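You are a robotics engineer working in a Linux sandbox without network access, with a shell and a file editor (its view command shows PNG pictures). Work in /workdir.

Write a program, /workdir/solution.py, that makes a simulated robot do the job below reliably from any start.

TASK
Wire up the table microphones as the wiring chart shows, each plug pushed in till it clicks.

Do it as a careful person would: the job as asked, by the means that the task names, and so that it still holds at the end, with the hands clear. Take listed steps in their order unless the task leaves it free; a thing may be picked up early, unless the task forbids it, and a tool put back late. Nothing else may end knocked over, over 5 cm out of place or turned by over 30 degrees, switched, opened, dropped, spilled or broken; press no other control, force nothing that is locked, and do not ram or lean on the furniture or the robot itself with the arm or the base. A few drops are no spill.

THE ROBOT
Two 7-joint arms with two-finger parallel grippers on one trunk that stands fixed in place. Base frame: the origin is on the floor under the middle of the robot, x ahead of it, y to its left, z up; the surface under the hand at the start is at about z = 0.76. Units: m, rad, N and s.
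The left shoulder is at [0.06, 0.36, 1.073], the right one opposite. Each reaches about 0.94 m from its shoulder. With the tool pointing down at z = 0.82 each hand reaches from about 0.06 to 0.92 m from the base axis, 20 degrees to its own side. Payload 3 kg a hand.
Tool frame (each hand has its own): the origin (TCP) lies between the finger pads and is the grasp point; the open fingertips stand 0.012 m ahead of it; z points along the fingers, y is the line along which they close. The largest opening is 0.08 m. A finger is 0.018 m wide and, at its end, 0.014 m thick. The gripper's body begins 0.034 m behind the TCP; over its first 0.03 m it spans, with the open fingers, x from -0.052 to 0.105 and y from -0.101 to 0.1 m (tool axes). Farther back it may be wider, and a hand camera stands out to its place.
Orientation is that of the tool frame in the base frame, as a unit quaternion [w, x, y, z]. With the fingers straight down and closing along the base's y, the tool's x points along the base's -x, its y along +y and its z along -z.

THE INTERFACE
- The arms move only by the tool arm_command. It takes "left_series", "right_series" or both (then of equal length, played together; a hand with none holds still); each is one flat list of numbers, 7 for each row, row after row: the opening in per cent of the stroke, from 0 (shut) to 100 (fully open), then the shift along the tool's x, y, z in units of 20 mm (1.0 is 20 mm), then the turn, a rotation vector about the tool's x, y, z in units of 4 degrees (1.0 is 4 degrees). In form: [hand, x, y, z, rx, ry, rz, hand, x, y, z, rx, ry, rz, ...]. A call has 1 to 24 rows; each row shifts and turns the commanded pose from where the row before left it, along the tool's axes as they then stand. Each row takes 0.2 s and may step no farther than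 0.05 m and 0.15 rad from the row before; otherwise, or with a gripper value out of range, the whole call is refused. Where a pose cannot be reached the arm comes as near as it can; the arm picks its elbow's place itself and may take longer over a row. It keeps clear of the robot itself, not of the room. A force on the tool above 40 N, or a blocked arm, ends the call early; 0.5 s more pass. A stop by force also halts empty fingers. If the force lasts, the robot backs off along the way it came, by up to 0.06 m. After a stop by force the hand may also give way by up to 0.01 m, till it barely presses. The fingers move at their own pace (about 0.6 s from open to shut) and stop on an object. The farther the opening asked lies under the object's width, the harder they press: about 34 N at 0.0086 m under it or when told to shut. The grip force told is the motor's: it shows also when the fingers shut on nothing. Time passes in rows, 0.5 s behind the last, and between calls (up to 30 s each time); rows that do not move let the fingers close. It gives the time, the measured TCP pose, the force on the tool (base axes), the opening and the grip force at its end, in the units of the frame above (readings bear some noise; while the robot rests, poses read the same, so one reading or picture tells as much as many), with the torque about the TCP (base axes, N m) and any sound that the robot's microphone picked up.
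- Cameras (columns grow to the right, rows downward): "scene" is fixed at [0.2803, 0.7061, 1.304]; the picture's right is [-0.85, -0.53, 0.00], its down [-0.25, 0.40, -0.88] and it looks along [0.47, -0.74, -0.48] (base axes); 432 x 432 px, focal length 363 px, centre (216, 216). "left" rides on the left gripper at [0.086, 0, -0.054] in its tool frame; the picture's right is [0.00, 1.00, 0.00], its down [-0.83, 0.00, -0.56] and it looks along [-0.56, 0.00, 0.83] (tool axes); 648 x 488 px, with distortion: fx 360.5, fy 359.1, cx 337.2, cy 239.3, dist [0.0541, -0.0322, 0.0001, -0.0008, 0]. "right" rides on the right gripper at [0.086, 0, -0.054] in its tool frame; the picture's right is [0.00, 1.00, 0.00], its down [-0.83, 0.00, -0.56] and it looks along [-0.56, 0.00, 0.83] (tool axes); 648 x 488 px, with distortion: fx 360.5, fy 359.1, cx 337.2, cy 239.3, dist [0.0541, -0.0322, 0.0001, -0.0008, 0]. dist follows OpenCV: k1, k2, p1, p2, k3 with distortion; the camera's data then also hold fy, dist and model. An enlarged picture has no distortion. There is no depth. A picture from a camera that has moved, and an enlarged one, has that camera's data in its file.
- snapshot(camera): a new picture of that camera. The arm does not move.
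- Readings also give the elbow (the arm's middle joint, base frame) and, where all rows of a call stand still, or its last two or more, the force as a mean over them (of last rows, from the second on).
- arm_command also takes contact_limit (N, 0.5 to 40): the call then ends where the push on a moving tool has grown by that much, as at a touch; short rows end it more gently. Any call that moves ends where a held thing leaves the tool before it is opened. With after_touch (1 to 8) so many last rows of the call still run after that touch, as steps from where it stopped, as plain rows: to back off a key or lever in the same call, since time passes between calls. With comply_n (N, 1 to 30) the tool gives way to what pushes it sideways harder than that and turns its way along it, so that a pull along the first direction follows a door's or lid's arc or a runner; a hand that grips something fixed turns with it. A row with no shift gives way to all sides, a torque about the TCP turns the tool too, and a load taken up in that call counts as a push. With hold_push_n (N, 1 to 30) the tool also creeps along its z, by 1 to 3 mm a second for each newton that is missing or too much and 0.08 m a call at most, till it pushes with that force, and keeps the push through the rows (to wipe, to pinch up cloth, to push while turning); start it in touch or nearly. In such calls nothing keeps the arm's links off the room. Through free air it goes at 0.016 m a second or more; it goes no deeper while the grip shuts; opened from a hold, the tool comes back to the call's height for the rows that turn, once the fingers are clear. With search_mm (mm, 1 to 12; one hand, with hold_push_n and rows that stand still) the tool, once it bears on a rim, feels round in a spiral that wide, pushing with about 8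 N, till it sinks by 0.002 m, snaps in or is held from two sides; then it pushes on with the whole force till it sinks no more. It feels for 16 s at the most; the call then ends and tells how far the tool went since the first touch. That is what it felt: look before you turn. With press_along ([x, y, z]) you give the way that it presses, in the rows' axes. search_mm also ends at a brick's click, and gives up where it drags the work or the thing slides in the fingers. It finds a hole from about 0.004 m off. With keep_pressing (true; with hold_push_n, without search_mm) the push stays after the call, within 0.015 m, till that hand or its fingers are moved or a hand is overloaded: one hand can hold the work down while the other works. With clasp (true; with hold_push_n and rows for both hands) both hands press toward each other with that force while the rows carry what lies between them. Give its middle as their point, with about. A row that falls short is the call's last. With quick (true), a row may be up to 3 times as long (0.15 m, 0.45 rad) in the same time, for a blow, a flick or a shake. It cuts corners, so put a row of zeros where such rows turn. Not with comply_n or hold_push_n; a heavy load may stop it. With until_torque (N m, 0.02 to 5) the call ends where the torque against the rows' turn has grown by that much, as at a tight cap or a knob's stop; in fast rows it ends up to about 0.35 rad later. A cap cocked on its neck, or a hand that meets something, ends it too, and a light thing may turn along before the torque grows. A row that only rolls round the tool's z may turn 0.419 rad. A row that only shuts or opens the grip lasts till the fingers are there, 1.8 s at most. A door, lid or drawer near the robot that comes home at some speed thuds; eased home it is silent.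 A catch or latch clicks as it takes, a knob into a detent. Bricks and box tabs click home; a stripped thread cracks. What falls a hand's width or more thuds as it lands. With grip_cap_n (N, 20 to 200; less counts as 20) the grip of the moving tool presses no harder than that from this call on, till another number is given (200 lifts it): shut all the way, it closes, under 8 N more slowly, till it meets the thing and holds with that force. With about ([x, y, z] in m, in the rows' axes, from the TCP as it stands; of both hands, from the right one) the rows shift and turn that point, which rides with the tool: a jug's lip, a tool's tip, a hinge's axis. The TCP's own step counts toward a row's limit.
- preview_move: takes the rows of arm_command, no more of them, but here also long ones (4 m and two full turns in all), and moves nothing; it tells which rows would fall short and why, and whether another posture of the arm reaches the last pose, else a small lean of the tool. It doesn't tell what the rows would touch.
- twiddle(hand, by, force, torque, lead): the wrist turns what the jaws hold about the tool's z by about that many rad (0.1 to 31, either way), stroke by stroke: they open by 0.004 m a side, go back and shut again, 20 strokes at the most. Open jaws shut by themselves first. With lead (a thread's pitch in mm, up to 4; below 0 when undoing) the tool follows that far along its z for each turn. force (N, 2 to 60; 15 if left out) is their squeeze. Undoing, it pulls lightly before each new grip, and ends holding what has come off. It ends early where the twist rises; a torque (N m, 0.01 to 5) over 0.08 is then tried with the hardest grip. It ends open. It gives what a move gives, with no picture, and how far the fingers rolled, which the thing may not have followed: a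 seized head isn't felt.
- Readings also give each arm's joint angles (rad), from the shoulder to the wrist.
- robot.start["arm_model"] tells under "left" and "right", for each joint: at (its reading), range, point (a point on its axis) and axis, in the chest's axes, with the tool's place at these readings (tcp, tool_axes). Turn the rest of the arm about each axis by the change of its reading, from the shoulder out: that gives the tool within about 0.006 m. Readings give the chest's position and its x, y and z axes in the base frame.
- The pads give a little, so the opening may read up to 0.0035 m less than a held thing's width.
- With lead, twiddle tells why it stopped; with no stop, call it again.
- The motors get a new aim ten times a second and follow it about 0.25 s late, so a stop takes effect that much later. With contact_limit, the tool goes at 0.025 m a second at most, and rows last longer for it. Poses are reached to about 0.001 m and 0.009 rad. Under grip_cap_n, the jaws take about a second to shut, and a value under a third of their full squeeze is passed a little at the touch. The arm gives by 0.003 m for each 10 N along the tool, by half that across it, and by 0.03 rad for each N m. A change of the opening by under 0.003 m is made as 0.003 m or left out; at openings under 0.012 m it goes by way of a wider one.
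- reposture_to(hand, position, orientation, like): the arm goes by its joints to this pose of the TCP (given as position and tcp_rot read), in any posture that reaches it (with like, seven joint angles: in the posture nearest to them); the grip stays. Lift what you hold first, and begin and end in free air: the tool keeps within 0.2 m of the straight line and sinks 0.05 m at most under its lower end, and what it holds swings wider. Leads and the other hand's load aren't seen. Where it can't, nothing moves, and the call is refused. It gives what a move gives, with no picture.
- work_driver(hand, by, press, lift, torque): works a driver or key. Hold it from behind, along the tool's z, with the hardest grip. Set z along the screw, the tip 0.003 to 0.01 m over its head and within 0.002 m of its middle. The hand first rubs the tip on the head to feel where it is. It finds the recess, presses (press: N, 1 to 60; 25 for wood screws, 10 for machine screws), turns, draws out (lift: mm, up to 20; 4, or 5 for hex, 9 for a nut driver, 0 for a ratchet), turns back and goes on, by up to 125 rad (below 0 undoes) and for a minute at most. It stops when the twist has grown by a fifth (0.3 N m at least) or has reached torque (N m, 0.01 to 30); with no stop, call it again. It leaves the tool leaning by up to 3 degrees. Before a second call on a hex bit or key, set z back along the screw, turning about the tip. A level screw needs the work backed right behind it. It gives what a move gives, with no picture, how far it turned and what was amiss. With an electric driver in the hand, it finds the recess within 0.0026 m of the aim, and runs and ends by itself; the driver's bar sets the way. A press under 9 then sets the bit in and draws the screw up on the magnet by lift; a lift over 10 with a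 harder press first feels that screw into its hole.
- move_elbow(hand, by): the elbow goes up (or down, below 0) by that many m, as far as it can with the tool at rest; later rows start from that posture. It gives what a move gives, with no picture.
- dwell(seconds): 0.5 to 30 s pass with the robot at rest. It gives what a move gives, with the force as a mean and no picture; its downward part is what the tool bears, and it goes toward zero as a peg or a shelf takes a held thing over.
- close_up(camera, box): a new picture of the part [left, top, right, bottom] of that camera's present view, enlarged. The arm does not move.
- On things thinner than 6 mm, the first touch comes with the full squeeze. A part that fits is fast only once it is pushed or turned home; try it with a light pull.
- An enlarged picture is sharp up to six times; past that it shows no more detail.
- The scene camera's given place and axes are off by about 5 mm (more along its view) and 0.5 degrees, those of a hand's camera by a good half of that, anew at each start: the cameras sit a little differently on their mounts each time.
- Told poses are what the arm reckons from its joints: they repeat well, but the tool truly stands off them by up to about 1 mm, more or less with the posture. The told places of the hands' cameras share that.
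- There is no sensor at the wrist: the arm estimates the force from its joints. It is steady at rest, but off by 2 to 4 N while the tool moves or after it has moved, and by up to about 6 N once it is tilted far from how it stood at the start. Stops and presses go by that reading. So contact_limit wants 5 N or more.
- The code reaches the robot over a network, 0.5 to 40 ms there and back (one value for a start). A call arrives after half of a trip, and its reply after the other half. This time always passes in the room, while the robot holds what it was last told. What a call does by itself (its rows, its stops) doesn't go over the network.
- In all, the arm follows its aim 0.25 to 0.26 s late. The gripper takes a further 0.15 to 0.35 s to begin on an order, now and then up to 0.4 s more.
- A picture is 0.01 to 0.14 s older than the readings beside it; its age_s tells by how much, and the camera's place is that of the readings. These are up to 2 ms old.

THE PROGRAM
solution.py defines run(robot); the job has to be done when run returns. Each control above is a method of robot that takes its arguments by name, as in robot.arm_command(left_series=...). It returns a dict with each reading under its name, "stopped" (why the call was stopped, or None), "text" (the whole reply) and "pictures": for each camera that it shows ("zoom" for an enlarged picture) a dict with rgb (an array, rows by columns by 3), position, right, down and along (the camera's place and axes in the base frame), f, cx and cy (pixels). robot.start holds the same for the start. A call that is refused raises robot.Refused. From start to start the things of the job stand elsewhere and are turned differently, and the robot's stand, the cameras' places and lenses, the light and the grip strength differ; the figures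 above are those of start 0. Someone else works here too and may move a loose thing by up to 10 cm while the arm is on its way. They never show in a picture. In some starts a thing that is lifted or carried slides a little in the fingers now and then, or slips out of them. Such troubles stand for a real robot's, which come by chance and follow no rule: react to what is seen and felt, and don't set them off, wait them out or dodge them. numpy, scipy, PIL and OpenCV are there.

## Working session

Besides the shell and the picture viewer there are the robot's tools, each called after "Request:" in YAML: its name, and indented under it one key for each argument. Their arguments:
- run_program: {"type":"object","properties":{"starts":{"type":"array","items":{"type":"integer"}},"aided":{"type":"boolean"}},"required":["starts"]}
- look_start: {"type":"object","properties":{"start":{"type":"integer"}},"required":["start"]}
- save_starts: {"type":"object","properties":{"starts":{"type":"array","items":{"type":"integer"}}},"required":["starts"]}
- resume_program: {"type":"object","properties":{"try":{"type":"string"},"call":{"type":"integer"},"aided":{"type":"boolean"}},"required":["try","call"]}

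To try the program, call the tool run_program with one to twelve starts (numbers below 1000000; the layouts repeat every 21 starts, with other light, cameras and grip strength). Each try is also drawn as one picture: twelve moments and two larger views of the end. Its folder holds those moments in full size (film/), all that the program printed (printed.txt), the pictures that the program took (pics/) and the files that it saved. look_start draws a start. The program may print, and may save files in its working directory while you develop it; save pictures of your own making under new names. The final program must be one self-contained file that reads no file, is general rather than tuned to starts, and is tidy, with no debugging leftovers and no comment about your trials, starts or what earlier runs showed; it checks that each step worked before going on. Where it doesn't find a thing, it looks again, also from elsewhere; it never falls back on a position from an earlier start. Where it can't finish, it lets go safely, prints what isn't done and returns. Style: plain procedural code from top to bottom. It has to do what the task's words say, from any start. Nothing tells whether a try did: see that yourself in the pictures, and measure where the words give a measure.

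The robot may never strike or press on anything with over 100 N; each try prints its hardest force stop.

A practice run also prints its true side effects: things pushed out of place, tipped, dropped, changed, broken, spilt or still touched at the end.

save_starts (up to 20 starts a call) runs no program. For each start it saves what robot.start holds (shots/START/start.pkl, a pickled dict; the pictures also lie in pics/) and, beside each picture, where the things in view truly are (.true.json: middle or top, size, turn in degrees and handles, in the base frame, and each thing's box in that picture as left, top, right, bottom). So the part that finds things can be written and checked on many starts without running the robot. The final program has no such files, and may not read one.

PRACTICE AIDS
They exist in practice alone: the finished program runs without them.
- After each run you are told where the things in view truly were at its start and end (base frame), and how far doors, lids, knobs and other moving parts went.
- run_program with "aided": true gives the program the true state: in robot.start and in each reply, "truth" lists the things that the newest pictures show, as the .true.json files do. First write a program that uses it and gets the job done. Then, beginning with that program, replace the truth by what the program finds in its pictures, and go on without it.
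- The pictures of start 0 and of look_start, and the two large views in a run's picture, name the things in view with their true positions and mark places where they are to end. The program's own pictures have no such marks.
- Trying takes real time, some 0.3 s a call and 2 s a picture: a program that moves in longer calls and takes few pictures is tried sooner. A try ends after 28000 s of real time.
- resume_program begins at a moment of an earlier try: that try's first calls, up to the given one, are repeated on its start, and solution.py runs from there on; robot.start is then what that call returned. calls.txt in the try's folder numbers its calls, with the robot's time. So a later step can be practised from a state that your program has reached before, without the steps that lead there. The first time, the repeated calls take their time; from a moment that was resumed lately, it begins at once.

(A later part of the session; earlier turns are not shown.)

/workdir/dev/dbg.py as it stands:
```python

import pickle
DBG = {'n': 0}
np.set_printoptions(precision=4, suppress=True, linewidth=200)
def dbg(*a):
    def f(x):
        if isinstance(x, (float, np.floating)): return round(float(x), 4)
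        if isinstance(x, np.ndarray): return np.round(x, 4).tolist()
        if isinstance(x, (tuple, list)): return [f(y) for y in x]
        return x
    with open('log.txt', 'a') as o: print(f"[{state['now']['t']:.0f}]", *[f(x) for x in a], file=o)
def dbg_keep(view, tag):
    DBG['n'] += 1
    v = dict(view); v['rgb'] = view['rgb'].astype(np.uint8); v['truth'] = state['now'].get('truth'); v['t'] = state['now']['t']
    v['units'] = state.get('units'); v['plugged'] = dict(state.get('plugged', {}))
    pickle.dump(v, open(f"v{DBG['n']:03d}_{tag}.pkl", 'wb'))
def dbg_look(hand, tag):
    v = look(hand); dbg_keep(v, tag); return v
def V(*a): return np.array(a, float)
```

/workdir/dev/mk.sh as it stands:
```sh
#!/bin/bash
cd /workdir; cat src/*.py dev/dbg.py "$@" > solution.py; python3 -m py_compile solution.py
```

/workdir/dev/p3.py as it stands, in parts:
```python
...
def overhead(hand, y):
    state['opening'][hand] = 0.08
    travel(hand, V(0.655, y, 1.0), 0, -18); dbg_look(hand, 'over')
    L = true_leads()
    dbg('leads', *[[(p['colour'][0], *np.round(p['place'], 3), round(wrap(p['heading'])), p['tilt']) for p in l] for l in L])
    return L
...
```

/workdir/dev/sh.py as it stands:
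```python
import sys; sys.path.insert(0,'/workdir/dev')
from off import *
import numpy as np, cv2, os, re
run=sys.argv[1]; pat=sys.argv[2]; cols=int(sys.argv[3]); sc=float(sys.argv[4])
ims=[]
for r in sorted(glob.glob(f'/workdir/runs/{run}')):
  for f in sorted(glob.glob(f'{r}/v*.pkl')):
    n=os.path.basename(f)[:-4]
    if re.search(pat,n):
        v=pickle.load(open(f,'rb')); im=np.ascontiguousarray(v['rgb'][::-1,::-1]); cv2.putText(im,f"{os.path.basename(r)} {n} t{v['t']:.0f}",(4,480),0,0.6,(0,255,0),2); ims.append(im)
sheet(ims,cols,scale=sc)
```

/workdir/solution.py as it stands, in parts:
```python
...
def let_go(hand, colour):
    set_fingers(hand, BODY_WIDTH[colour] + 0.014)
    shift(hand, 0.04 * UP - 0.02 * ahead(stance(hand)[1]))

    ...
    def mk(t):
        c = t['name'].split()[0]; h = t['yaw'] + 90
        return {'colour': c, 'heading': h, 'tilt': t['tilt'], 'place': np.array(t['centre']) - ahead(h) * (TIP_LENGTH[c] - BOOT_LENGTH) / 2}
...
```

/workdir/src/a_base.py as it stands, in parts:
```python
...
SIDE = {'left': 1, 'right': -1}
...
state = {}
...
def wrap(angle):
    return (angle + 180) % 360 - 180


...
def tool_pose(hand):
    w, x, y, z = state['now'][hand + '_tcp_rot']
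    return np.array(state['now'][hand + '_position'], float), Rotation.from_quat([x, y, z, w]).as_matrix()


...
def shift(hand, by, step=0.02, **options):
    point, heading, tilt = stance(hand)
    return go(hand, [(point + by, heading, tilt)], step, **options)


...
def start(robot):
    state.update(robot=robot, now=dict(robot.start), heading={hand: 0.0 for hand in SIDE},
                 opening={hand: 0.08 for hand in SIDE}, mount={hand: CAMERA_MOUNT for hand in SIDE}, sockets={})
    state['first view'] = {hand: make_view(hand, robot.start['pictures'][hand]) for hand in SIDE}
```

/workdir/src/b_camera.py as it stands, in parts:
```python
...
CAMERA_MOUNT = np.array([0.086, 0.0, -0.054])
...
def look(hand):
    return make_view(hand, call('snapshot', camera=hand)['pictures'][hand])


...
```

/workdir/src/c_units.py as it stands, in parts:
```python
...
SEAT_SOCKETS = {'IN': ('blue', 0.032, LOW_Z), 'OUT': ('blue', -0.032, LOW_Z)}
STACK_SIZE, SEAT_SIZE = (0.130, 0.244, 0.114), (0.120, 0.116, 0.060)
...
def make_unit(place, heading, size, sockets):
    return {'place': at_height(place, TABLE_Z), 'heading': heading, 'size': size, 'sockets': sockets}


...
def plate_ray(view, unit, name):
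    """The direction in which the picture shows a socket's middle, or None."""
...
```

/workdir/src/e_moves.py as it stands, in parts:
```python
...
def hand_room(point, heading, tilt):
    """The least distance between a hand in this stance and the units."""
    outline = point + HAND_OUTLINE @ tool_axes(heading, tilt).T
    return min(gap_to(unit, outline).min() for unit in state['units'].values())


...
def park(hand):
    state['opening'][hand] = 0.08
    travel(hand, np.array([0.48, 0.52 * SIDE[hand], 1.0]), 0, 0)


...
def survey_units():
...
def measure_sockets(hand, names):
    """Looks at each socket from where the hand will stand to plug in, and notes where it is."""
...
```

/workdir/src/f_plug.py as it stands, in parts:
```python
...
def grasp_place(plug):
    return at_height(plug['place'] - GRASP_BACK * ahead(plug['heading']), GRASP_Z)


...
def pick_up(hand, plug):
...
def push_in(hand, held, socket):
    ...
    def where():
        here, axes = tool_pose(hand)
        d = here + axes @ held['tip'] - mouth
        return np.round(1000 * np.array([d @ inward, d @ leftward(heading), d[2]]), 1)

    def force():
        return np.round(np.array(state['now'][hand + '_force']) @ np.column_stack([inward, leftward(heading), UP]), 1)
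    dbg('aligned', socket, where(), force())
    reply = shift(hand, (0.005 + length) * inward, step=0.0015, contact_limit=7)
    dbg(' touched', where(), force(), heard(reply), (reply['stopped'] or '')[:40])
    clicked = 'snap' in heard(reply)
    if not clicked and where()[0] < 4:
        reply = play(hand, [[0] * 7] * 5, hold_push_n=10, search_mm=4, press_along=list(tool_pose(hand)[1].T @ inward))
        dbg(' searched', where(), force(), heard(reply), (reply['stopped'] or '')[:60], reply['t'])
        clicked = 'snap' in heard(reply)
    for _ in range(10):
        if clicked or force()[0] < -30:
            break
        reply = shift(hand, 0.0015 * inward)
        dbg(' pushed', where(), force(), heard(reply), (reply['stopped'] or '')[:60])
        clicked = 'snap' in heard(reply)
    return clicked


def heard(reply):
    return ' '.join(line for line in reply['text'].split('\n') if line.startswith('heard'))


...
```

View /workdir/runs/014_start0/film.png

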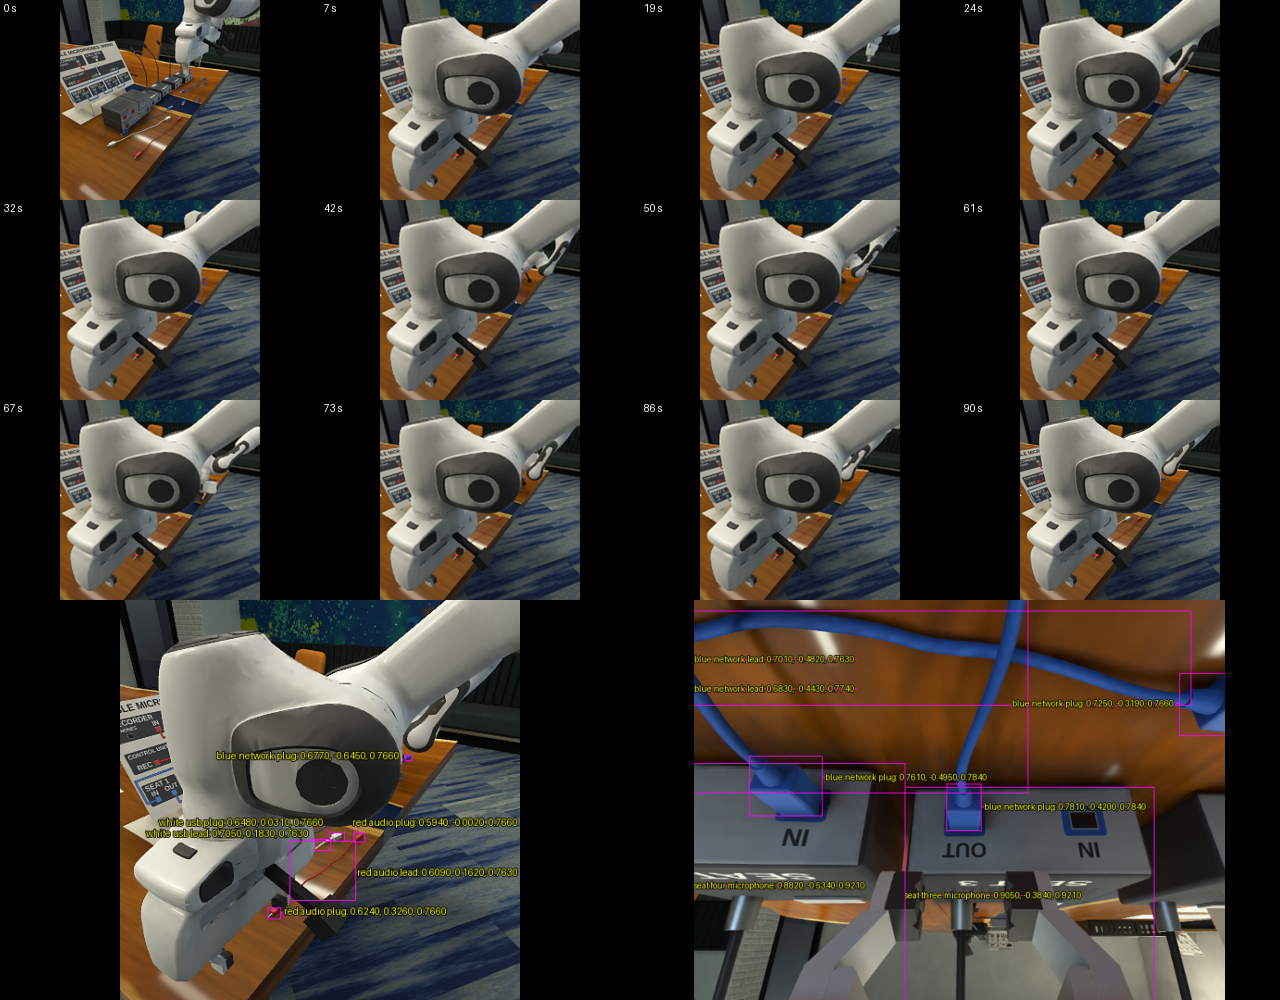

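```bash
cd /workdir; cat > dev/p4.py <<'EOF'

def report(tag, reply, u):
    h = 'right'; v = look(h)
    ray = plate_ray(v, u, 'seat 3 IN')
    P = v['origin'] + ray * (-0.3551 - v['origin'][1]) / ray[1] if ray is not None else None
    pl = [t for t in state['now']['truth'] if 'plug' in t['name'] and abs(t['centre'][1] + 0.42) < 0.01 and t['centre'][0] > 0.74]
    dbg(tag, tool_pose(h)[0], reply[h + '_force'], reply[h + '_ft_torque'], heard(reply), (reply['stopped'] or '')[:50], 'IN at', P, [(t['centre'], t['yaw'], t['tilt']) for t in pl], [t['centre'] for t in state['now']['truth'] if 'micro' in t['name']])
def setup(robot):
    state.update(robot=robot, now=dict(robot.start), heading={h: 0.0 for h in SIDE}, opening={'left': 0.08, 'right': 0.0}, mount={'left': CAMERA_MOUNT, 'right': V(0.0891, 0.0022, -0.0615)}, sockets={})
    return make_unit(V(0.7897, -0.387, 0.76), 0.03, SEAT_SIZE, {f'seat 3 {p}': s for p, s in SEAT_SOCKETS.items()})
def run(robot):
    u = setup(robot); h = 'right'
    report('start', state['now'], u)
    for i in range(14):
        r = shift(h, V(0.002, 0, 0)); report(i, r, u)
        if 'snap' in heard(r): break
EOF
dev/mk.sh dev/p4.py
```

```text
(no output)
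```

Request:
resume_program:
  try: "014_start0"
  call: 66
  aided: true

```text
start 0: the program ran to its end; ended at 88 s after 21 calls; force stops 0; side effects: mic lead5 a is still touched; picture: runs/015_start0/film.png
truly, at the start (base frame, m): red audio lead middle [0.609, 0.162, 0.763]; red audio plug middle [0.624, 0.326, 0.766], turned -5.0 degrees; red audio plug middle [0.594, -0.002, 0.766], turned 175.0 degrees; white usb lead middle [0.705, 0.183, 0.763]; white usb plug middle [0.761, 0.335, 0.766], turned -20.0 degrees; white usb plug middle [0.648, 0.031, 0.766], turned 160.0 degrees; blue network lead middle [0.733, 0.087, 0.763]; blue network plug middle [0.767, 0.246, 0.766], turned -4.0 degrees; blue network plug middle [0.691, -0.07, 0.766], turned 170.0 degrees; blue network lead middle [0.701, -0.482, 0.763]; blue network plug middle [0.725, -0.319, 0.766], turned -9.0 degrees; blue network plug middle [0.677, -0.645, 0.766], turned 171.0 degrees; blue network lead middle [0.609, -0.4, 0.763]; blue network plug middle [0.582, -0.238, 0.766], turned 9.0 degrees; blue network plug middle [0.635, -0.563, 0.766], turned -171.0 degrees; blue network lead middle [0.671, -0.33, 0.763]
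truly, at the end (base frame, m): red audio lead middle [0.609, 0.162, 0.763]; red audio plug middle [0.624, 0.326, 0.766], turned -5.0 degrees; red audio plug middle [0.594, -0.002, 0.766], turned 175.0 degrees; white usb lead middle [0.705, 0.183, 0.763]; white usb plug middle [0.761, 0.335, 0.766], turned -20.0 degrees; white usb plug middle [0.648, 0.031, 0.766], turned 160.0 degrees; blue network lead middle [0.733, 0.087, 0.763]; blue network plug middle [0.767, 0.246, 0.766], turned -4.0 degrees; blue network plug middle [0.691, -0.07, 0.766], turned 170.0 degrees; blue network lead middle [0.701, -0.482, 0.763]; blue network plug middle [0.725, -0.319, 0.766], turned -9.0 degrees; blue network lead middle [0.686, -0.442, 0.774]; blue network plug middle [0.786, -0.42, 0.784], turned -90.0 degrees; blue network plug middle [0.761, -0.495, 0.784], turned -93.0 degrees; blue network lead middle [0.671, -0.33, 0.763]; blue network plug middle [0.648, -0.167, 0.766], turned 11.0 degrees
```

```bash
cd /workdir; cat $(ls -d runs/* | tail -1)/log.txt
```

```text
[80] start [0.7582, -0.4189, 0.7932] [0.0, -1.2, 0.3] [-0.14, -0.24, 0.1]  stopped in row 8 (right hand): the force on the to IN at [0.7915, -0.3551, 0.7838] [[[0.77, -0.419, 0.784], -89.0, 90]] []
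[81] 0 [0.759, -0.4187, 0.7933] [-2.4, -3.5, 1.0] [-0.01, -0.15, 0.01]   IN at [0.791, -0.3551, 0.7838] [[[0.77, -0.419, 0.784], -89.0, 90]] []
[82] 1 [0.7607, -0.4186, 0.7936] [-3.5, -2.9, 0.3] [-0.08, -0.12, 0.07]   IN at [0.7906, -0.3551, 0.7843] [[[0.772, -0.419, 0.784], -89.0, 90]] []
[83] 2 [0.7622, -0.4185, 0.7934] [-4.7, -3.1, -0.7] [-0.18, -0.19, 0.06]   IN at [0.7902, -0.3551, 0.784] [[[0.774, -0.419, 0.784], -89.0, 90]] []
[84] 3 [0.763, -0.4185, 0.7934] [-7.5, -3.6, 0.6] [-0.17, -0.1, 0.2]   IN at [0.7905, -0.3551, 0.784] [[[0.774, -0.419, 0.784], -90.0, 90]] []
[84] 4 [0.7639, -0.4186, 0.7934] [-9.9, -2.1, 2.3] [-0.19, -0.04, 0.14]   IN at [0.7904, -0.3551, 0.7839] [[[0.776, -0.419, 0.784], -90.0, 90]] []
[85] 5 [0.7661, -0.4191, 0.7935] [-12.0, -1.6, 3.4] [-0.2, -0.05, 0.12]   IN at [0.7926, -0.3551, 0.784] [[[0.778, -0.419, 0.784], -89.0, 90]] []
[86] 6 [0.7684, -0.4194, 0.7934] [-9.9, -3.5, 2.0] [-0.21, -0.18, 0.14]   IN at [0.7943, -0.3551, 0.7837] [[[0.78, -0.419, 0.784], -90.0, 90]] []
[86] 7 [0.7703, -0.4196, 0.7934] [-11.5, -2.9, 2.8] [-0.24, -0.06, 0.07]   IN at [0.7954, -0.3551, 0.7836] [[[0.782, -0.42, 0.784], -90.0, 90]] []
[87] 8 [0.7714, -0.4197, 0.7934] [-13.4, -4.2, 3.1] [-0.2, -0.15, 0.09]   IN at [0.7959, -0.3551, 0.7836] [[[0.783, -0.42, 0.784], -89.0, 90]] []
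[88] 9 [0.774, -0.4197, 0.7934] [-10.1, -2.3, 3.4] [-0.4, -0.18, 0.05] heard: snap  IN at [0.7969, -0.3551, 0.7835] [[[0.786, -0.42, 0.784], -90.0, 90]] []
```

```bash
cd /workdir
python3 - <<'EOF'
s=open('/workdir/dev/p4.py').read()
s=s[:s.index('def run')]+'''def run(robot):
    u = setup(robot); h = 'right'
    r = shift(h, V(0.006, 0, 0), step=0.002); report('in', r, u)
    r = shift(h, V(0, 0, -0.002)); report('down', r, u)
    r = shift(h, V(0, 0, -0.002)); report('down', r, u)
    for i in range(10):
        r = shift(h, V(0.002, 0, -0.0005)); report(i, r, u)
        if 'snap' in heard(r): break
    for i in range(3):
        r = shift(h, V(0.002, 0, -0.0005)); report(i, r, u)
    let_go(h, 'blue'); report('off', state['now'], u)
'''
open('/workdir/dev/p5.py','w').write(s)
EOF
dev/mk.sh dev/p5.py
```

```text
(no output)
```

Request:
resume_program:
  try: "014_start0"
  call: 66
  aided: true

```text
start 0: the program ran to its end; ended at 96 s after 35 calls; force stops 1, the hardest at 40 N; side effects: none; picture: runs/016_start0/film.png
truly, at the start (base frame, m): red audio lead middle [0.609, 0.162, 0.763]; red audio plug middle [0.624, 0.326, 0.766], turned -5.0 degrees; red audio plug middle [0.594, -0.002, 0.766], turned 175.0 degrees; white usb lead middle [0.705, 0.183, 0.763]; white usb plug middle [0.761, 0.335, 0.766], turned -20.0 degrees; white usb plug middle [0.648, 0.031, 0.766], turned 160.0 degrees; blue network lead middle [0.733, 0.087, 0.763]; blue network plug middle [0.767, 0.246, 0.766], turned -4.0 degrees; blue network plug middle [0.691, -0.07, 0.766], turned 170.0 degrees; blue network lead middle [0.701, -0.482, 0.763]; blue network plug middle [0.725, -0.319, 0.766], turned -9.0 degrees; blue network plug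 middle [0.677, -0.645, 0.766], turned 171.0 degrees; blue network lead middle [0.609, -0.4, 0.763]; blue network plug middle [0.582, -0.238, 0.766], turned 9.0 degrees; blue network plug middle [0.635, -0.563, 0.766], turned -171.0 degrees; blue network lead middle [0.671, -0.33, 0.763]
truly, at the end (base frame, m): red audio lead middle [0.609, 0.162, 0.763]; red audio plug middle [0.624, 0.326, 0.766], turned -5.0 degrees; red audio plug middle [0.594, -0.002, 0.766], turned 175.0 degrees; white usb lead middle [0.705, 0.183, 0.763]; white usb plug middle [0.761, 0.335, 0.766], turned -20.0 degrees; white usb plug middle [0.648, 0.031, 0.766], turned 160.0 degrees; blue network lead middle [0.733, 0.087, 0.763]; blue network plug middle [0.767, 0.246, 0.766], turned -4.0 degrees; blue network lead middle [0.701, -0.482, 0.763]; blue network plug middle [0.725, -0.319, 0.766], turned -9.0 degrees; blue network plug middle [0.677, -0.645, 0.766], turned 171.0 degrees; blue network lead middle [0.687, -0.443, 0.773]; blue network plug middle [0.789, -0.421, 0.783], turned -87.0 degrees; blue network plug middle [0.761, -0.495, 0.784], turned -93.0 degrees; seat three microphone middle [0.914, -0.382, 0.921], turned -87.0 degrees; seat four microphone middle [0.882, -0.534, 0.921], turned -94.0 degrees
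```

```bash
cd /workdir; cat $(ls -d runs/* | tail -1)/log.txt
```

```text
[82] in [0.762, -0.4186, 0.7937] [-5.1, -4.3, 1.1] [0.0, -0.18, 0.11]   IN at [0.7905, -0.3551, 0.7844] [[[0.774, -0.419, 0.784], -89.0, 90]] [[0.903, -0.385, 0.921], [0.882, -0.534, 0.921], [0.911, -0.223, 0.921]]
[82] down [0.7625, -0.4187, 0.7935] [-4.2, -3.3, 4.0] [-0.07, -0.22, 0.1]   IN at [0.7908, -0.3551, 0.7841] [[[0.774, -0.419, 0.784], -89.0, 90]] [[0.903, -0.385, 0.921], [0.882, -0.534, 0.921], [0.911, -0.223, 0.921]]
[83] down [0.7625, -0.4187, 0.7933] [-6.7, -3.0, 7.2] [-0.07, -0.32, 0.09]   IN at [0.7907, -0.3551, 0.7843] [[[0.774, -0.419, 0.784], -89.0, 91]] [[0.903, -0.385, 0.921], [0.882, -0.534, 0.921], [0.911, -0.223, 0.921]]
[84] 0 [0.7636, -0.4187, 0.793] [-10.6, -2.1, 7.7] [-0.2, -0.45, 0.1]   IN at [0.791, -0.3551, 0.784] [[[0.775, -0.419, 0.784], -89.0, 91]] [[0.903, -0.385, 0.921], [0.882, -0.534, 0.921], [0.911, -0.223, 0.921]]
[85] 1 [0.7641, -0.4186, 0.7926] [-14.5, -0.7, 10.0] [-0.2, -0.33, 0.11]   IN at [0.7907, -0.3551, 0.7839] [[[0.776, -0.419, 0.783], -90.0, 91]] [[0.903, -0.385, 0.921], [0.882, -0.534, 0.921], [0.911, -0.223, 0.921]]
[86] 2 [0.7647, -0.4187, 0.7919] [-19.1, -1.2, 13.0] [-0.02, -0.06, 0.27]   IN at [0.7911, -0.3551, 0.7839] [[[0.776, -0.419, 0.783], -89.0, 93]] [[0.903, -0.385, 0.921], [0.882, -0.534, 0.921], [0.911, -0.223, 0.921]]
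[86] 3 [0.7659, -0.4188, 0.7914] [-21.2, -2.3, 13.0] [-0.2, -0.1, 0.31]   IN at [0.7917, -0.3551, 0.7839] [[[0.777, -0.419, 0.783], -89.0, 94]] [[0.904, -0.385, 0.921], [0.882, -0.534, 0.921], [0.911, -0.223, 0.921]]
[87] 4 [0.7679, -0.4192, 0.791] [-21.6, -3.5, 12.4] [-0.13, -0.02, 0.22]   IN at [0.7932, -0.3551, 0.7836] [[[0.779, -0.419, 0.783], -89.0, 94]] [[0.905, -0.384, 0.921], [0.882, -0.534, 0.921], [0.911, -0.223, 0.921]]
[88] 5 [0.7689, -0.4194, 0.7909] [-22.5, -2.6, 13.1] [-0.06, 0.01, 0.33]   IN at [0.7944, -0.3551, 0.7836] [[[0.78, -0.419, 0.783], -89.0, 94]] [[0.906, -0.384, 0.921], [0.882, -0.534, 0.921], [0.911, -0.223, 0.921]]
[88] 6 [0.7711, -0.4195, 0.7908] [-24.2, -2.5, 12.4] [-0.34, 0.01, 0.26]   IN at [0.796, -0.3551, 0.7836] [[[0.782, -0.42, 0.783], -89.0, 94]] [[0.908, -0.383, 0.921], [0.882, -0.534, 0.921], [0.911, -0.223, 0.921]]
[89] 7 [0.7736, -0.4194, 0.7907] [4.2, -2.2, -0.8] [-0.02, -0.17, 0.08]  stopped in row 1 (right hand): the force on the to IN at [0.7982, -0.3551, 0.7835] [[[0.784, -0.419, 0.783], -89.0, 94]] [[0.91, -0.383, 0.921], [0.882, -0.534, 0.921], [0.911, -0.223, 0.921]]
[90] 8 [0.7737, -0.4195, 0.7908] [-5.9, -0.2, 2.7] [-0.24, -0.17, 0.19]   IN at [0.7987, -0.3551, 0.7836] [[[0.784, -0.419, 0.783], -89.0, 93]] [[0.91, -0.383, 0.921], [0.882, -0.534, 0.921], [0.911, -0.223, 0.921]]
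[91] 9 [0.7737, -0.4195, 0.7908] [-11.1, -0.2, 4.6] [-0.29, -0.13, 0.16]   IN at [0.7984, -0.3551, 0.7836] [[[0.784, -0.419, 0.783], -89.0, 93]] [[0.91, -0.383, 0.921], [0.882, -0.534, 0.921], [0.911, -0.223, 0.921]]
[92] 0 [0.7758, -0.4201, 0.791] [-10.6, -1.8, 5.6] [-0.14, 0.04, 0.16]   IN at [0.8007, -0.3551, 0.7838] [[[0.786, -0.42, 0.783], -89.0, 94]] [[0.912, -0.382, 0.921], [0.882, -0.534, 0.921], [0.911, -0.223, 0.921]]
[92] 1 [0.7767, -0.4201, 0.7908] [-12.7, -2.4, 7.2] [-0.14, 0.02, 0.16]   IN at [0.8019, -0.3551, 0.7834] [[[0.787, -0.42, 0.783], -89.0, 94]] [[0.913, -0.382, 0.921], [0.882, -0.534, 0.921], [0.911, -0.223, 0.921]]
[93] 2 [0.7786, -0.4202, 0.7908] [-14.5, -2.1, 8.4] [-0.22, -0.18, 0.25]   IN at [0.8032, -0.3551, 0.7835] [[[0.789, -0.42, 0.783], -89.0, 94]] [[0.914, -0.382, 0.921], [0.882, -0.534, 0.921], [0.911, -0.223, 0.921]]
[96] off [0.762, -0.4201, 0.8272] [-0.2, -1.5, -1.1] [-0.04, -0.16, 0.12]   IN at [0.804, -0.3551, 0.7829] [[[0.789, -0.421, 0.783], -87.0, 92]] [[0.914, -0.382, 0.921], [0.882, -0.534, 0.921], [0.911, -0.223, 0.921]]
```

```bash
cd /workdir; python3 - <<'EOF'
p='/workdir/src/f_plug.py'; s=open(p).read()
a=s.index("    for _ in range(10):\n        if clicked"); b=s.index("def heard")
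s=s[:a]+'''    curve = []
    for _ in range(24):
        if clicked or force()[0] < -32 or where()[0] > 26:
            break
        reply = shift(hand, 0.0015 * inward)
        curve.append(f"{where()[0]:.1f}:{-force()[0]:.0f}")
        clicked = 'snap' in heard(reply)
    dbg(' pushed', ' '.join(curve), where(), force(), heard(reply), (reply['stopped'] or '')[:60])
    return clicked


'''+s[b:]
open(p,'w').write(s)
s=open('/workdir/dev/p3.py').read()
s=s[:s.index('def run')]+'''def run(robot):
    start(robot)
    for v in survey_units(): dbg_keep(v, 'unit')
    for h, names, y in (('left', ['control LINE', 'control USB'], 0.1), ('right', ['seat 3 IN', 'seat 3 OUT'], -0.38)):
        measure_sockets(h, names)
        s = names[0]
        L = [l for l in overhead(h, y) if len(l) == 2 and l[0]['colour'] == 'blue' and max(p['place'][2] for p in l) < 0.775 and (l[0]['place'][1] + l[1]['place'][1] < -0.3) == (h == 'right')]
        opts = [(np.linalg.norm(B['place'] - state['sockets'][h, s]) * -1, A) for l in L for A, B in (l, l[::-1]) if hand_room(grasp_place(A), A['heading'], 30) > 0.004 and abs(A['tilt'] - 90) < 2 and A['heading'] * 0 == 0 and wrap(A['heading']) * SIDE[h] < 92]
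        if not opts: dbg('none', h); continue
        A = min(opts, key=lambda o: o[0])[1]
        held = pick_up(h, A); ok = push_in(h, held, s); let_go(h, 'blue')
        overhead(h, y)
'''
open('/workdir/dev/p6.py','w').write(s)
p='/workdir/src/e_moves.py'; s=open(p).read()
s=s.replace("np.array([0.48, 0.52 * SIDE[hand], 1.0]), 0, 0)","np.array([0.36, 0.36 * SIDE[hand], 0.98]), 0, 0)")
open(p,'w').write(s)
EOF
dev/mk.sh dev/p6.py
```

```text
(no output)
```

Request:
run_program:
  starts: [10,11,12,13,14,21]
  aided: true

```text
start 10: the program ran to its end; ended at 61 s after 47 calls; force stops 0; side effects: none; picture: runs/017_start10/film.png
truly, at the start (base frame, m): red audio lead middle [0.703, 0.222, 0.763]; red audio plug middle [0.668, 0.383, 0.766], turned 12.0 degrees; red audio plug middle [0.737, 0.06, 0.766], turned -168.0 degrees; white usb lead middle [0.63, 0.2, 0.763]; white usb plug middle [0.631, 0.363, 0.766], turned -1.0 degrees; white usb plug middle [0.628, 0.038, 0.766], turned 179.0 degrees; blue network lead middle [0.729, 0.028, 0.763]; blue network plug middle [0.694, 0.189, 0.766], turned 12.0 degrees; blue network plug middle [0.764, -0.133, 0.766], turned -168.0 degrees; blue network lead middle [0.651, -0.243, 0.763]; blue network plug middle [0.681, -0.082, 0.766], turned -11.0 degrees; blue network plug middle [0.621, -0.405, 0.766], turned 169.0 degrees; blue network lead middle [0.692, -0.246, 0.763]; blue network plug middle [0.722, -0.084, 0.766], turned -11.0 degrees; blue network plug middle [0.662, -0.407, 0.766], turned 169.0 degrees; blue network lead middle [0.728, -0.378, 0.763]
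truly, at the end (base frame, m): red audio lead middle [0.703, 0.222, 0.763]; red audio plug middle [0.668, 0.383, 0.766], turned 12.0 degrees; red audio plug middle [0.737, 0.06, 0.766], turned -168.0 degrees; white usb lead middle [0.63, 0.2, 0.763]; white usb plug middle [0.631, 0.363, 0.766], turned -1.0 degrees; white usb plug middle [0.628, 0.038, 0.766], turned 179.0 degrees; blue network lead middle [0.729, 0.028, 0.763]; blue network plug middle [0.694, 0.189, 0.766], turned 12.0 degrees; blue network plug middle [0.764, -0.133, 0.766], turned -168.0 degrees; blue network lead middle [0.646, -0.341, 0.768]; blue network plug middle [0.78, -0.294, 0.784], turned -94.0 degrees; blue network plug middle [0.606, -0.478, 0.766], turned -166.0 degrees; blue network lead middle [0.692, -0.246, 0.763]; blue network plug middle [0.722, -0.084, 0.766], turned -11.0 degrees; blue network plug middle [0.662, -0.407, 0.766], turned 169.0 degrees; blue network lead middle [0.728, -0.378, 0.763]

start 11: the program ran to its end; ended at 65 s after 56 calls; force stops 0; side effects: none; picture: runs/017_start11/film.png
truly, at the start (base frame, m): red audio lead middle [0.593, 0.236, 0.763]; red audio plug middle [0.59, 0.401, 0.766], turned 1.0 degrees; red audio plug middle [0.596, 0.071, 0.766], turned -179.0 degrees; white usb lead middle [0.639, 0.237, 0.763]; white usb plug middle [0.638, 0.399, 0.766], turned 0.0 degrees; white usb plug middle [0.64, 0.074, 0.766], turned -180.0 degrees; blue network lead middle [0.696, 0.143, 0.763]; blue network plug middle [0.687, 0.307, 0.766], turned 3.0 degrees; blue network plug middle [0.704, -0.021, 0.766], turned -177.0 degrees; blue network lead middle [0.603, -0.208, 0.763]; blue network plug middle [0.608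, -0.043, 0.766], turned -1.0 degrees; blue network plug middle [0.599, -0.372, 0.766], turned 179.0 degrees; blue network lead middle [0.65, -0.177, 0.763]; blue network plug middle [0.659, -0.012, 0.766], turned -3.0 degrees; blue network plug middle [0.64, -0.341, 0.766], turned 177.0 degrees; blue network lead middle [0.725, -0.303, 0.763]
truly, at the end (base frame, m): red audio lead middle [0.593, 0.236, 0.763]; red audio plug middle [0.59, 0.401, 0.766], turned 1.0 degrees; red audio plug middle [0.596, 0.071, 0.766], turned -179.0 degrees; white usb lead middle [0.639, 0.237, 0.763]; white usb plug middle [0.638, 0.399, 0.766], turned 0.0 degrees; white usb plug middle [0.64, 0.074, 0.766], turned -180.0 degrees; blue network lead middle [0.696, 0.143, 0.763]; blue network plug middle [0.687, 0.307, 0.766], turned 3.0 degrees; blue network plug middle [0.704, -0.021, 0.766], turned -177.0 degrees; blue network lead middle [0.665, -0.266, 0.77]; blue network plug middle [0.794, -0.19, 0.784], turned -88.0 degrees; blue network plug middle [0.596, -0.409, 0.766], turned 170.0 degrees; blue network lead middle [0.65, -0.177, 0.763]; blue network plug middle [0.659, -0.012, 0.766], turned -3.0 degrees; blue network plug middle [0.64, -0.341, 0.766], turned 176.0 degrees; blue network lead middle [0.725, -0.303, 0.763]

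start 12: the program ran to its end; ended at 69 s after 57 calls; force stops 0; side effects: none; picture: runs/017_start12/film.png
truly, at the start (base frame, m): red audio lead middle [0.622, 0.242, 0.763]; red audio plug middle [0.649, 0.404, 0.766], turned -21.0 degrees; red audio plug middle [0.621, 0.078, 0.766], turned 177.0 degrees; white usb lead middle [0.656, 0.179, 0.763]; white usb plug middle [0.665, 0.342, 0.766], turned -5.0 degrees; white usb plug middle [0.655, 0.016, 0.766], turned -180.0 degrees; blue network lead middle [0.726, 0.277, 0.763]; blue network plug middle [0.698, 0.439, 0.766], turned 10.0 degrees; blue network plug middle [0.754, 0.115, 0.766], turned -170.0 degrees; blue network lead middle [0.599, -0.274, 0.763]; blue network plug middle [0.613, -0.111, 0.766], turned -5.0 degrees; blue network plug middle [0.584, -0.438, 0.766], turned 175.0 degrees; blue network lead middle [0.724, -0.146, 0.763]; blue network plug middle [0.698, 0.015, 0.766], turned 4.0 degrees; blue network plug middle [0.757, -0.306, 0.766], turned -170.0 degrees; blue network lead middle [0.72, -0.22, 0.764]
truly, at the end (base frame, m): red audio lead middle [0.622, 0.242, 0.763]; red audio plug middle [0.649, 0.404, 0.766], turned -21.0 degrees; red audio plug middle [0.621, 0.078, 0.766], turned 177.0 degrees; white usb lead middle [0.656, 0.179, 0.763]; white usb plug middle [0.665, 0.342, 0.766], turned -5.0 degrees; white usb plug middle [0.655, 0.016, 0.766], turned -180.0 degrees; blue network lead middle [0.726, 0.277, 0.763]; blue network plug middle [0.698, 0.439, 0.766], turned 10.0 degrees; blue network plug middle [0.754, 0.115, 0.766], turned -170.0 degrees; blue network lead middle [0.706, -0.256, 0.769]; blue network plug middle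 [0.843, -0.193, 0.785], turned -95.0 degrees; blue network plug middle [0.603, -0.38, 0.766], turned 149.0 degrees; blue network lead middle [0.724, -0.146, 0.763]; blue network plug middle [0.698, 0.015, 0.766], turned 4.0 degrees; blue network plug middle [0.757, -0.306, 0.766], turned -170.0 degrees; blue network lead middle [0.72, -0.22, 0.764]

start 13: the program ran to its end; ended at 67 s after 57 calls; force stops 0; side effects: none; picture: runs/017_start13/film.png
truly, at the start (base frame, m): red audio lead middle [0.613, 0.093, 0.763]; red audio plug middle [0.625, 0.258, 0.766], turned -2.0 degrees; red audio plug middle [0.597, -0.071, 0.766], turned 175.0 degrees; white usb lead middle [0.633, 0.181, 0.763]; white usb plug middle [0.629, 0.343, 0.766], turned 5.0 degrees; white usb plug middle [0.635, 0.018, 0.766], turned -179.0 degrees; blue network lead middle [0.721, 0.097, 0.763]; blue network plug middle [0.68, 0.256, 0.766], turned 14.0 degrees; blue network plug middle [0.761, -0.063, 0.766], turned -166.0 degrees; blue network lead middle [0.592, -0.38, 0.763]; blue network plug middle [0.586, -0.216, 0.766], turned 2.0 degrees; blue network plug middle [0.598, -0.545, 0.766], turned -178.0 degrees; blue network lead middle [0.644, -0.288, 0.763]; blue network plug middle [0.65, -0.123, 0.766], turned -2.0 degrees; blue network plug middle [0.637, -0.452, 0.766], turned 178.0 degrees; blue network lead middle [0.75, -0.307, 0.763]
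truly, at the end (base frame, m): red audio lead middle [0.613, 0.093, 0.763]; red audio plug middle [0.625, 0.258, 0.766], turned -2.0 degrees; red audio plug middle [0.597, -0.071, 0.766], turned 175.0 degrees; white usb lead middle [0.633, 0.181, 0.763]; white usb plug middle [0.629, 0.343, 0.766], turned 5.0 degrees; white usb plug middle [0.635, 0.018, 0.766], turned -179.0 degrees; blue network lead middle [0.721, 0.097, 0.763]; blue network plug middle [0.68, 0.256, 0.766], turned 14.0 degrees; blue network plug middle [0.761, -0.063, 0.766], turned -166.0 degrees; blue network lead middle [0.673, -0.382, 0.772]; blue network plug middle [0.805, -0.303, 0.783], turned -84.0 degrees; blue network plug middle [0.595, -0.521, 0.766], turned 166.0 degrees; blue network lead middle [0.646, -0.288, 0.763]; blue network plug middle [0.65, -0.123, 0.766], turned -2.0 degrees; blue network plug middle [0.638, -0.452, 0.767], turned 173.0 degrees; blue network lead middle [0.75, -0.307, 0.763]

start 14: the program ran to its end; ended at 57 s after 46 calls; force stops 0; side effects: none; picture: runs/017_start14/film.png
truly, at the start (base frame, m): red audio lead middle [0.634, 0.023, 0.763]; red audio plug middle [0.599, 0.185, 0.766], turned 12.0 degrees; red audio plug middle [0.669, -0.138, 0.766], turned -168.0 degrees; white usb lead middle [0.757, 0.248, 0.763]; white usb plug middle [0.743, 0.41, 0.766], turned 5.0 degrees; white usb plug middle [0.77, 0.086, 0.766], turned -175.0 degrees; blue network lead middle [0.722, 0.008, 0.763]; blue network plug middle [0.713, 0.172, 0.766], turned 3.0 degrees; blue network plug middle [0.73, -0.156, 0.766], turned -177.0 degrees; blue network lead middle [0.629, -0.285, 0.763]; blue network plug middle [0.63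, -0.12, 0.766], turned 0.0 degrees; blue network plug middle [0.629, -0.449, 0.766], turned 180.0 degrees; blue network lead middle [0.689, -0.388, 0.765]; blue network plug middle [0.736, -0.231, 0.766], turned -17.0 degrees; blue network plug middle [0.649, -0.548, 0.766], turned 167.0 degrees; blue network lead middle [0.685, -0.377, 0.763]
truly, at the end (base frame, m): red audio lead middle [0.634, 0.023, 0.763]; red audio plug middle [0.599, 0.185, 0.766], turned 12.0 degrees; red audio plug middle [0.669, -0.138, 0.766], turned -168.0 degrees; white usb lead middle [0.757, 0.248, 0.763]; white usb plug middle [0.743, 0.41, 0.766], turned 5.0 degrees; white usb plug middle [0.77, 0.086, 0.766], turned -175.0 degrees; blue network lead middle [0.722, 0.008, 0.763]; blue network plug middle [0.713, 0.172, 0.766], turned 3.0 degrees; blue network plug middle [0.73, -0.156, 0.766], turned -177.0 degrees; blue network lead middle [0.677, -0.231, 0.77]; blue network plug middle [0.627, -0.09, 0.766], turned -4.0 degrees; blue network plug middle [0.809, -0.299, 0.784], turned -89.0 degrees; blue network lead middle [0.689, -0.388, 0.765]; blue network plug middle [0.736, -0.231, 0.766], turned -17.0 degrees; blue network plug middle [0.649, -0.548, 0.766], turned 167.0 degrees; blue network lead middle [0.685, -0.377, 0.763]

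start 21: the program ran to its end; ended at 66 s after 55 calls; force stops 0; side effects: none; picture: runs/017_start21/film.png
truly, at the start (base frame, m): red audio lead middle [0.609, 0.162, 0.763]; red audio plug middle [0.624, 0.327, 0.766], turned -5.0 degrees; red audio plug middle [0.594, -0.002, 0.766], turned 175.0 degrees; white usb lead middle [0.705, 0.183, 0.763]; white usb plug middle [0.761, 0.336, 0.766], turned -20.0 degrees; white usb plug middle [0.648, 0.031, 0.766], turned 160.0 degrees; blue network lead middle [0.733, 0.088, 0.763]; blue network plug middle [0.767, 0.246, 0.766], turned -4.0 degrees; blue network plug middle [0.691, -0.07, 0.766], turned 170.0 degrees; blue network lead middle [0.701, -0.482, 0.763]; blue network plug middle [0.725, -0.319, 0.766], turned -9.0 degrees; blue network plug middle [0.677, -0.644, 0.766], turned 171.0 degrees; blue network lead middle [0.609, -0.4, 0.763]; blue network plug middle [0.582, -0.238, 0.766], turned 9.0 degrees; blue network plug middle [0.636, -0.562, 0.766], turned -171.0 degrees; blue network lead middle [0.671, -0.329, 0.763]
truly, at the end (base frame, m): red audio lead middle [0.609, 0.162, 0.763]; red audio plug middle [0.624, 0.327, 0.766], turned -5.0 degrees; red audio plug middle [0.594, -0.002, 0.766], turned 175.0 degrees; white usb lead middle [0.705, 0.183, 0.763]; white usb plug middle [0.761, 0.336, 0.766], turned -20.0 degrees; white usb plug middle [0.648, 0.031, 0.766], turned 160.0 degrees; blue network lead middle [0.733, 0.088, 0.763]; blue network plug middle [0.767, 0.246, 0.766], turned -4.0 degrees; blue network plug middle [0.691, -0.07, 0.766], turned 170.0 degrees; blue network lead middle [0.701, -0.482, 0.763]; blue network plug middle [0.725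, -0.319, 0.766], turned -9.0 degrees; blue network plug middle [0.677, -0.644, 0.766], turned 171.0 degrees; blue network lead middle [0.677, -0.436, 0.768]; blue network plug middle [0.794, -0.353, 0.783], turned -90.0 degrees; blue network plug middle [0.639, -0.587, 0.766], turned -176.0 degrees; blue network lead middle [0.671, -0.329, 0.763]
```

```bash
cd /workdir; for d in runs/017*; do echo $d; grep -v leads $d/log.txt | cut -c1-330; done
```

```text
runs/017_start10
[21] none left
[39] picked blue 0.0149 [[0.6791, -0.093, 0.7761], 79.0755, 30.0366] aim [0.6788, -0.0933, 0.776] 79.0
[48] aligned seat 3 IN [-4.9, 0.7, 0.5] [1.7, -1.0, 0.5]
[51]  touched [6.8, 0.2, 1.2] [0.6, 1.7, 0.5]  stopped in row 11 (right hand): the forc
[55]  pushed 6.9:4 7.1:8 8.0:9 9.2:10 11.2:9 12.5:9 [12.5, 0.4, 1.2] [-9.4, 1.5, 4.6] heard: snap 
runs/017_start11
[20] none left
[37] picked blue 0.015 [[0.608, -0.0545, 0.7766], 89.0184, 29.8412] aim [0.6078, -0.0545, 0.776] 89.0
[44] aligned seat 3 IN [-4.2, 0.2, 0.4] [-1.0, -0.3, 1.8]
[47]  touched [7.5, -0.1, 0.1] [0.9, -1.4, 1.3]  stopped in row 12 (right hand): the forc
[58]  pushed 7.5:4 7.5:5 8.1:11 9.1:12 11.4:10 12.6:10 14.0:12 15.9:11 17.7:9 19.6:7 20.2:10 22.2:6 24.1:7 25.2:8 27.0:7 [27.0, 0.4, -0.5] [-7.0, 0.6, 2.5]  
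runs/017_start12
[19] none left
[36] picked blue 0.0151 [[0.6119, -0.1224, 0.776], 85.2464, 30.1717] aim [0.612, -0.1225, 0.776] 85.0
[45] aligned seat 3 IN [-5.3, 0.6, 0.1] [-0.5, -1.4, 2.1]
[46]  touched [-4.4, 1.5, -0.2] [-0.3, -1.1, 2.2]  stopped in row 4 (right hand): the force
[53]  searched [6.7, 2.2, -0.2] [-2.2, -1.3, 1.8]  stopped in row 5 (right hand): it sank and bears again, or i 53.4
[64]  pushed 6.7:7 6.8:11 8.0:12 9.5:13 11.1:12 12.8:10 14.5:9 16.1:8 16.6:9 18.2:10 20.2:8 22.0:7 23.8:7 25.0:8 26.2:10 [26.2, 3.4, -1.2] [-9.5, 1.4, 1.3]  
runs/017_start13
[21] none left
[39] picked blue 0.0149 [[0.5874, -0.2276, 0.7763], 91.8833, 30.3298] aim [0.5864, -0.2275, 0.776] 92.0
[47] aligned seat 3 IN [-5.0, -0.1, 0.5] [1.8, -0.5, -1.1]
[49]  touched [6.8, 0.2, -0.2] [3.6, 0.6, -1.0]  stopped in row 10 (right hand): the forc
[61]  pushed 6.8:0 7.2:6 7.7:7 8.4:10 9.5:11 11.1:9 12.6:12 14.1:12 15.5:14 16.5:12 19.5:9 20.3:10 22.0:9 23.9:7 25.9:9 27.2:7 [27.2, 0.8, -1.2] [-6.6, 2.2, -1.2]  
runs/017_start14
[21] none left
[37] picked blue 0.0149 [[0.6293, -0.4375, 0.7757], -89.7146, 30.2541] aim [0.629, -0.4375, 0.776] -90.0
[45] aligned seat 3 IN [-5.2, 0.7, -0.5] [-0.6, 1.6, 0.1]
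[48]  touched [10.3, 0.7, -0.4] [-0.1, 1.8, -0.6]  stopped in row 13 (right hand): the forc
[52]  pushed 10.3:5 10.6:9 11.7:11 13.5:9 14.9:9 [14.9, 0.8, -0.6] [-9.3, 2.3, 2.6] heard: snap 
runs/017_start21
[24] none left
[40] picked blue 0.0153 [[0.5839, -0.2499, 0.7762], 98.9889, 29.8242] aim [0.5838, -0.2494, 0.776] 99.0
[46] aligned seat 3 IN [-5.0, 0.2, 0.1] [-0.0, -0.7, -0.2]
[49]  touched [6.5, -0.0, 0.9] [2.1, -0.9, -3.2]  stopped in row 11 (right hand): the forc
[61]  pushed 6.5:2 6.5:6 6.9:10 7.5:12 9.8:12 11.0:12 12.3:12 14.2:11 16.6:8 16.8:11 18.2:11 20.5:8 21.9:9 23.6:7 24.9:8 26.5:9 [26.5, 1.4, -0.2] [-8.9, 1.6, -2.1]  
```

```bash
cd /workdir
python3 - <<'EOF'
s=open('/workdir/dev/p3.py').read()
s=s[:s.index('def run')]+'''def run(robot):
    start(robot)
    survey_units(); h = 'right'; s = 'control LINE'
    measure_sockets(h, ['control LINE', 'control USB'])
    L = [l for l in overhead(h, -0.3) if len(l) == 2 and l[0]['colour'] == 'blue' and l[0]['place'][1] + l[1]['place'][1] < -0.3]
    A = min([A for l in L for A in l if wrap(A['heading']) > 0], key=lambda A: A['place'][0])
    held = pick_up(h, A); ok = push_in(h, held, s); let_go(h, 'blue')
    dbg([t for t in (look(h) and state['now']['truth']) if t['centre'][2] > 0.78])
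'''
open('/workdir/dev/p7.py','w').write(s)
EOF
dev/mk.sh dev/p7.py; grep -n . runs/017_start21/calls.txt | sed -n '28,38p'
```

```text
28:28 39.9 s arm_command
29:29 39.9 s snapshot
30:30 43.7 s arm_command
31:31 43.7 s snapshot
32:32 44.9 s arm_command
33:33 45.6 s arm_command
34:34 46.3 s arm_command
35:35 49.0 s arm_command
36:36 49.8 s arm_command
37:37 50.5 s arm_command
38:38 51.2 s arm_command
```

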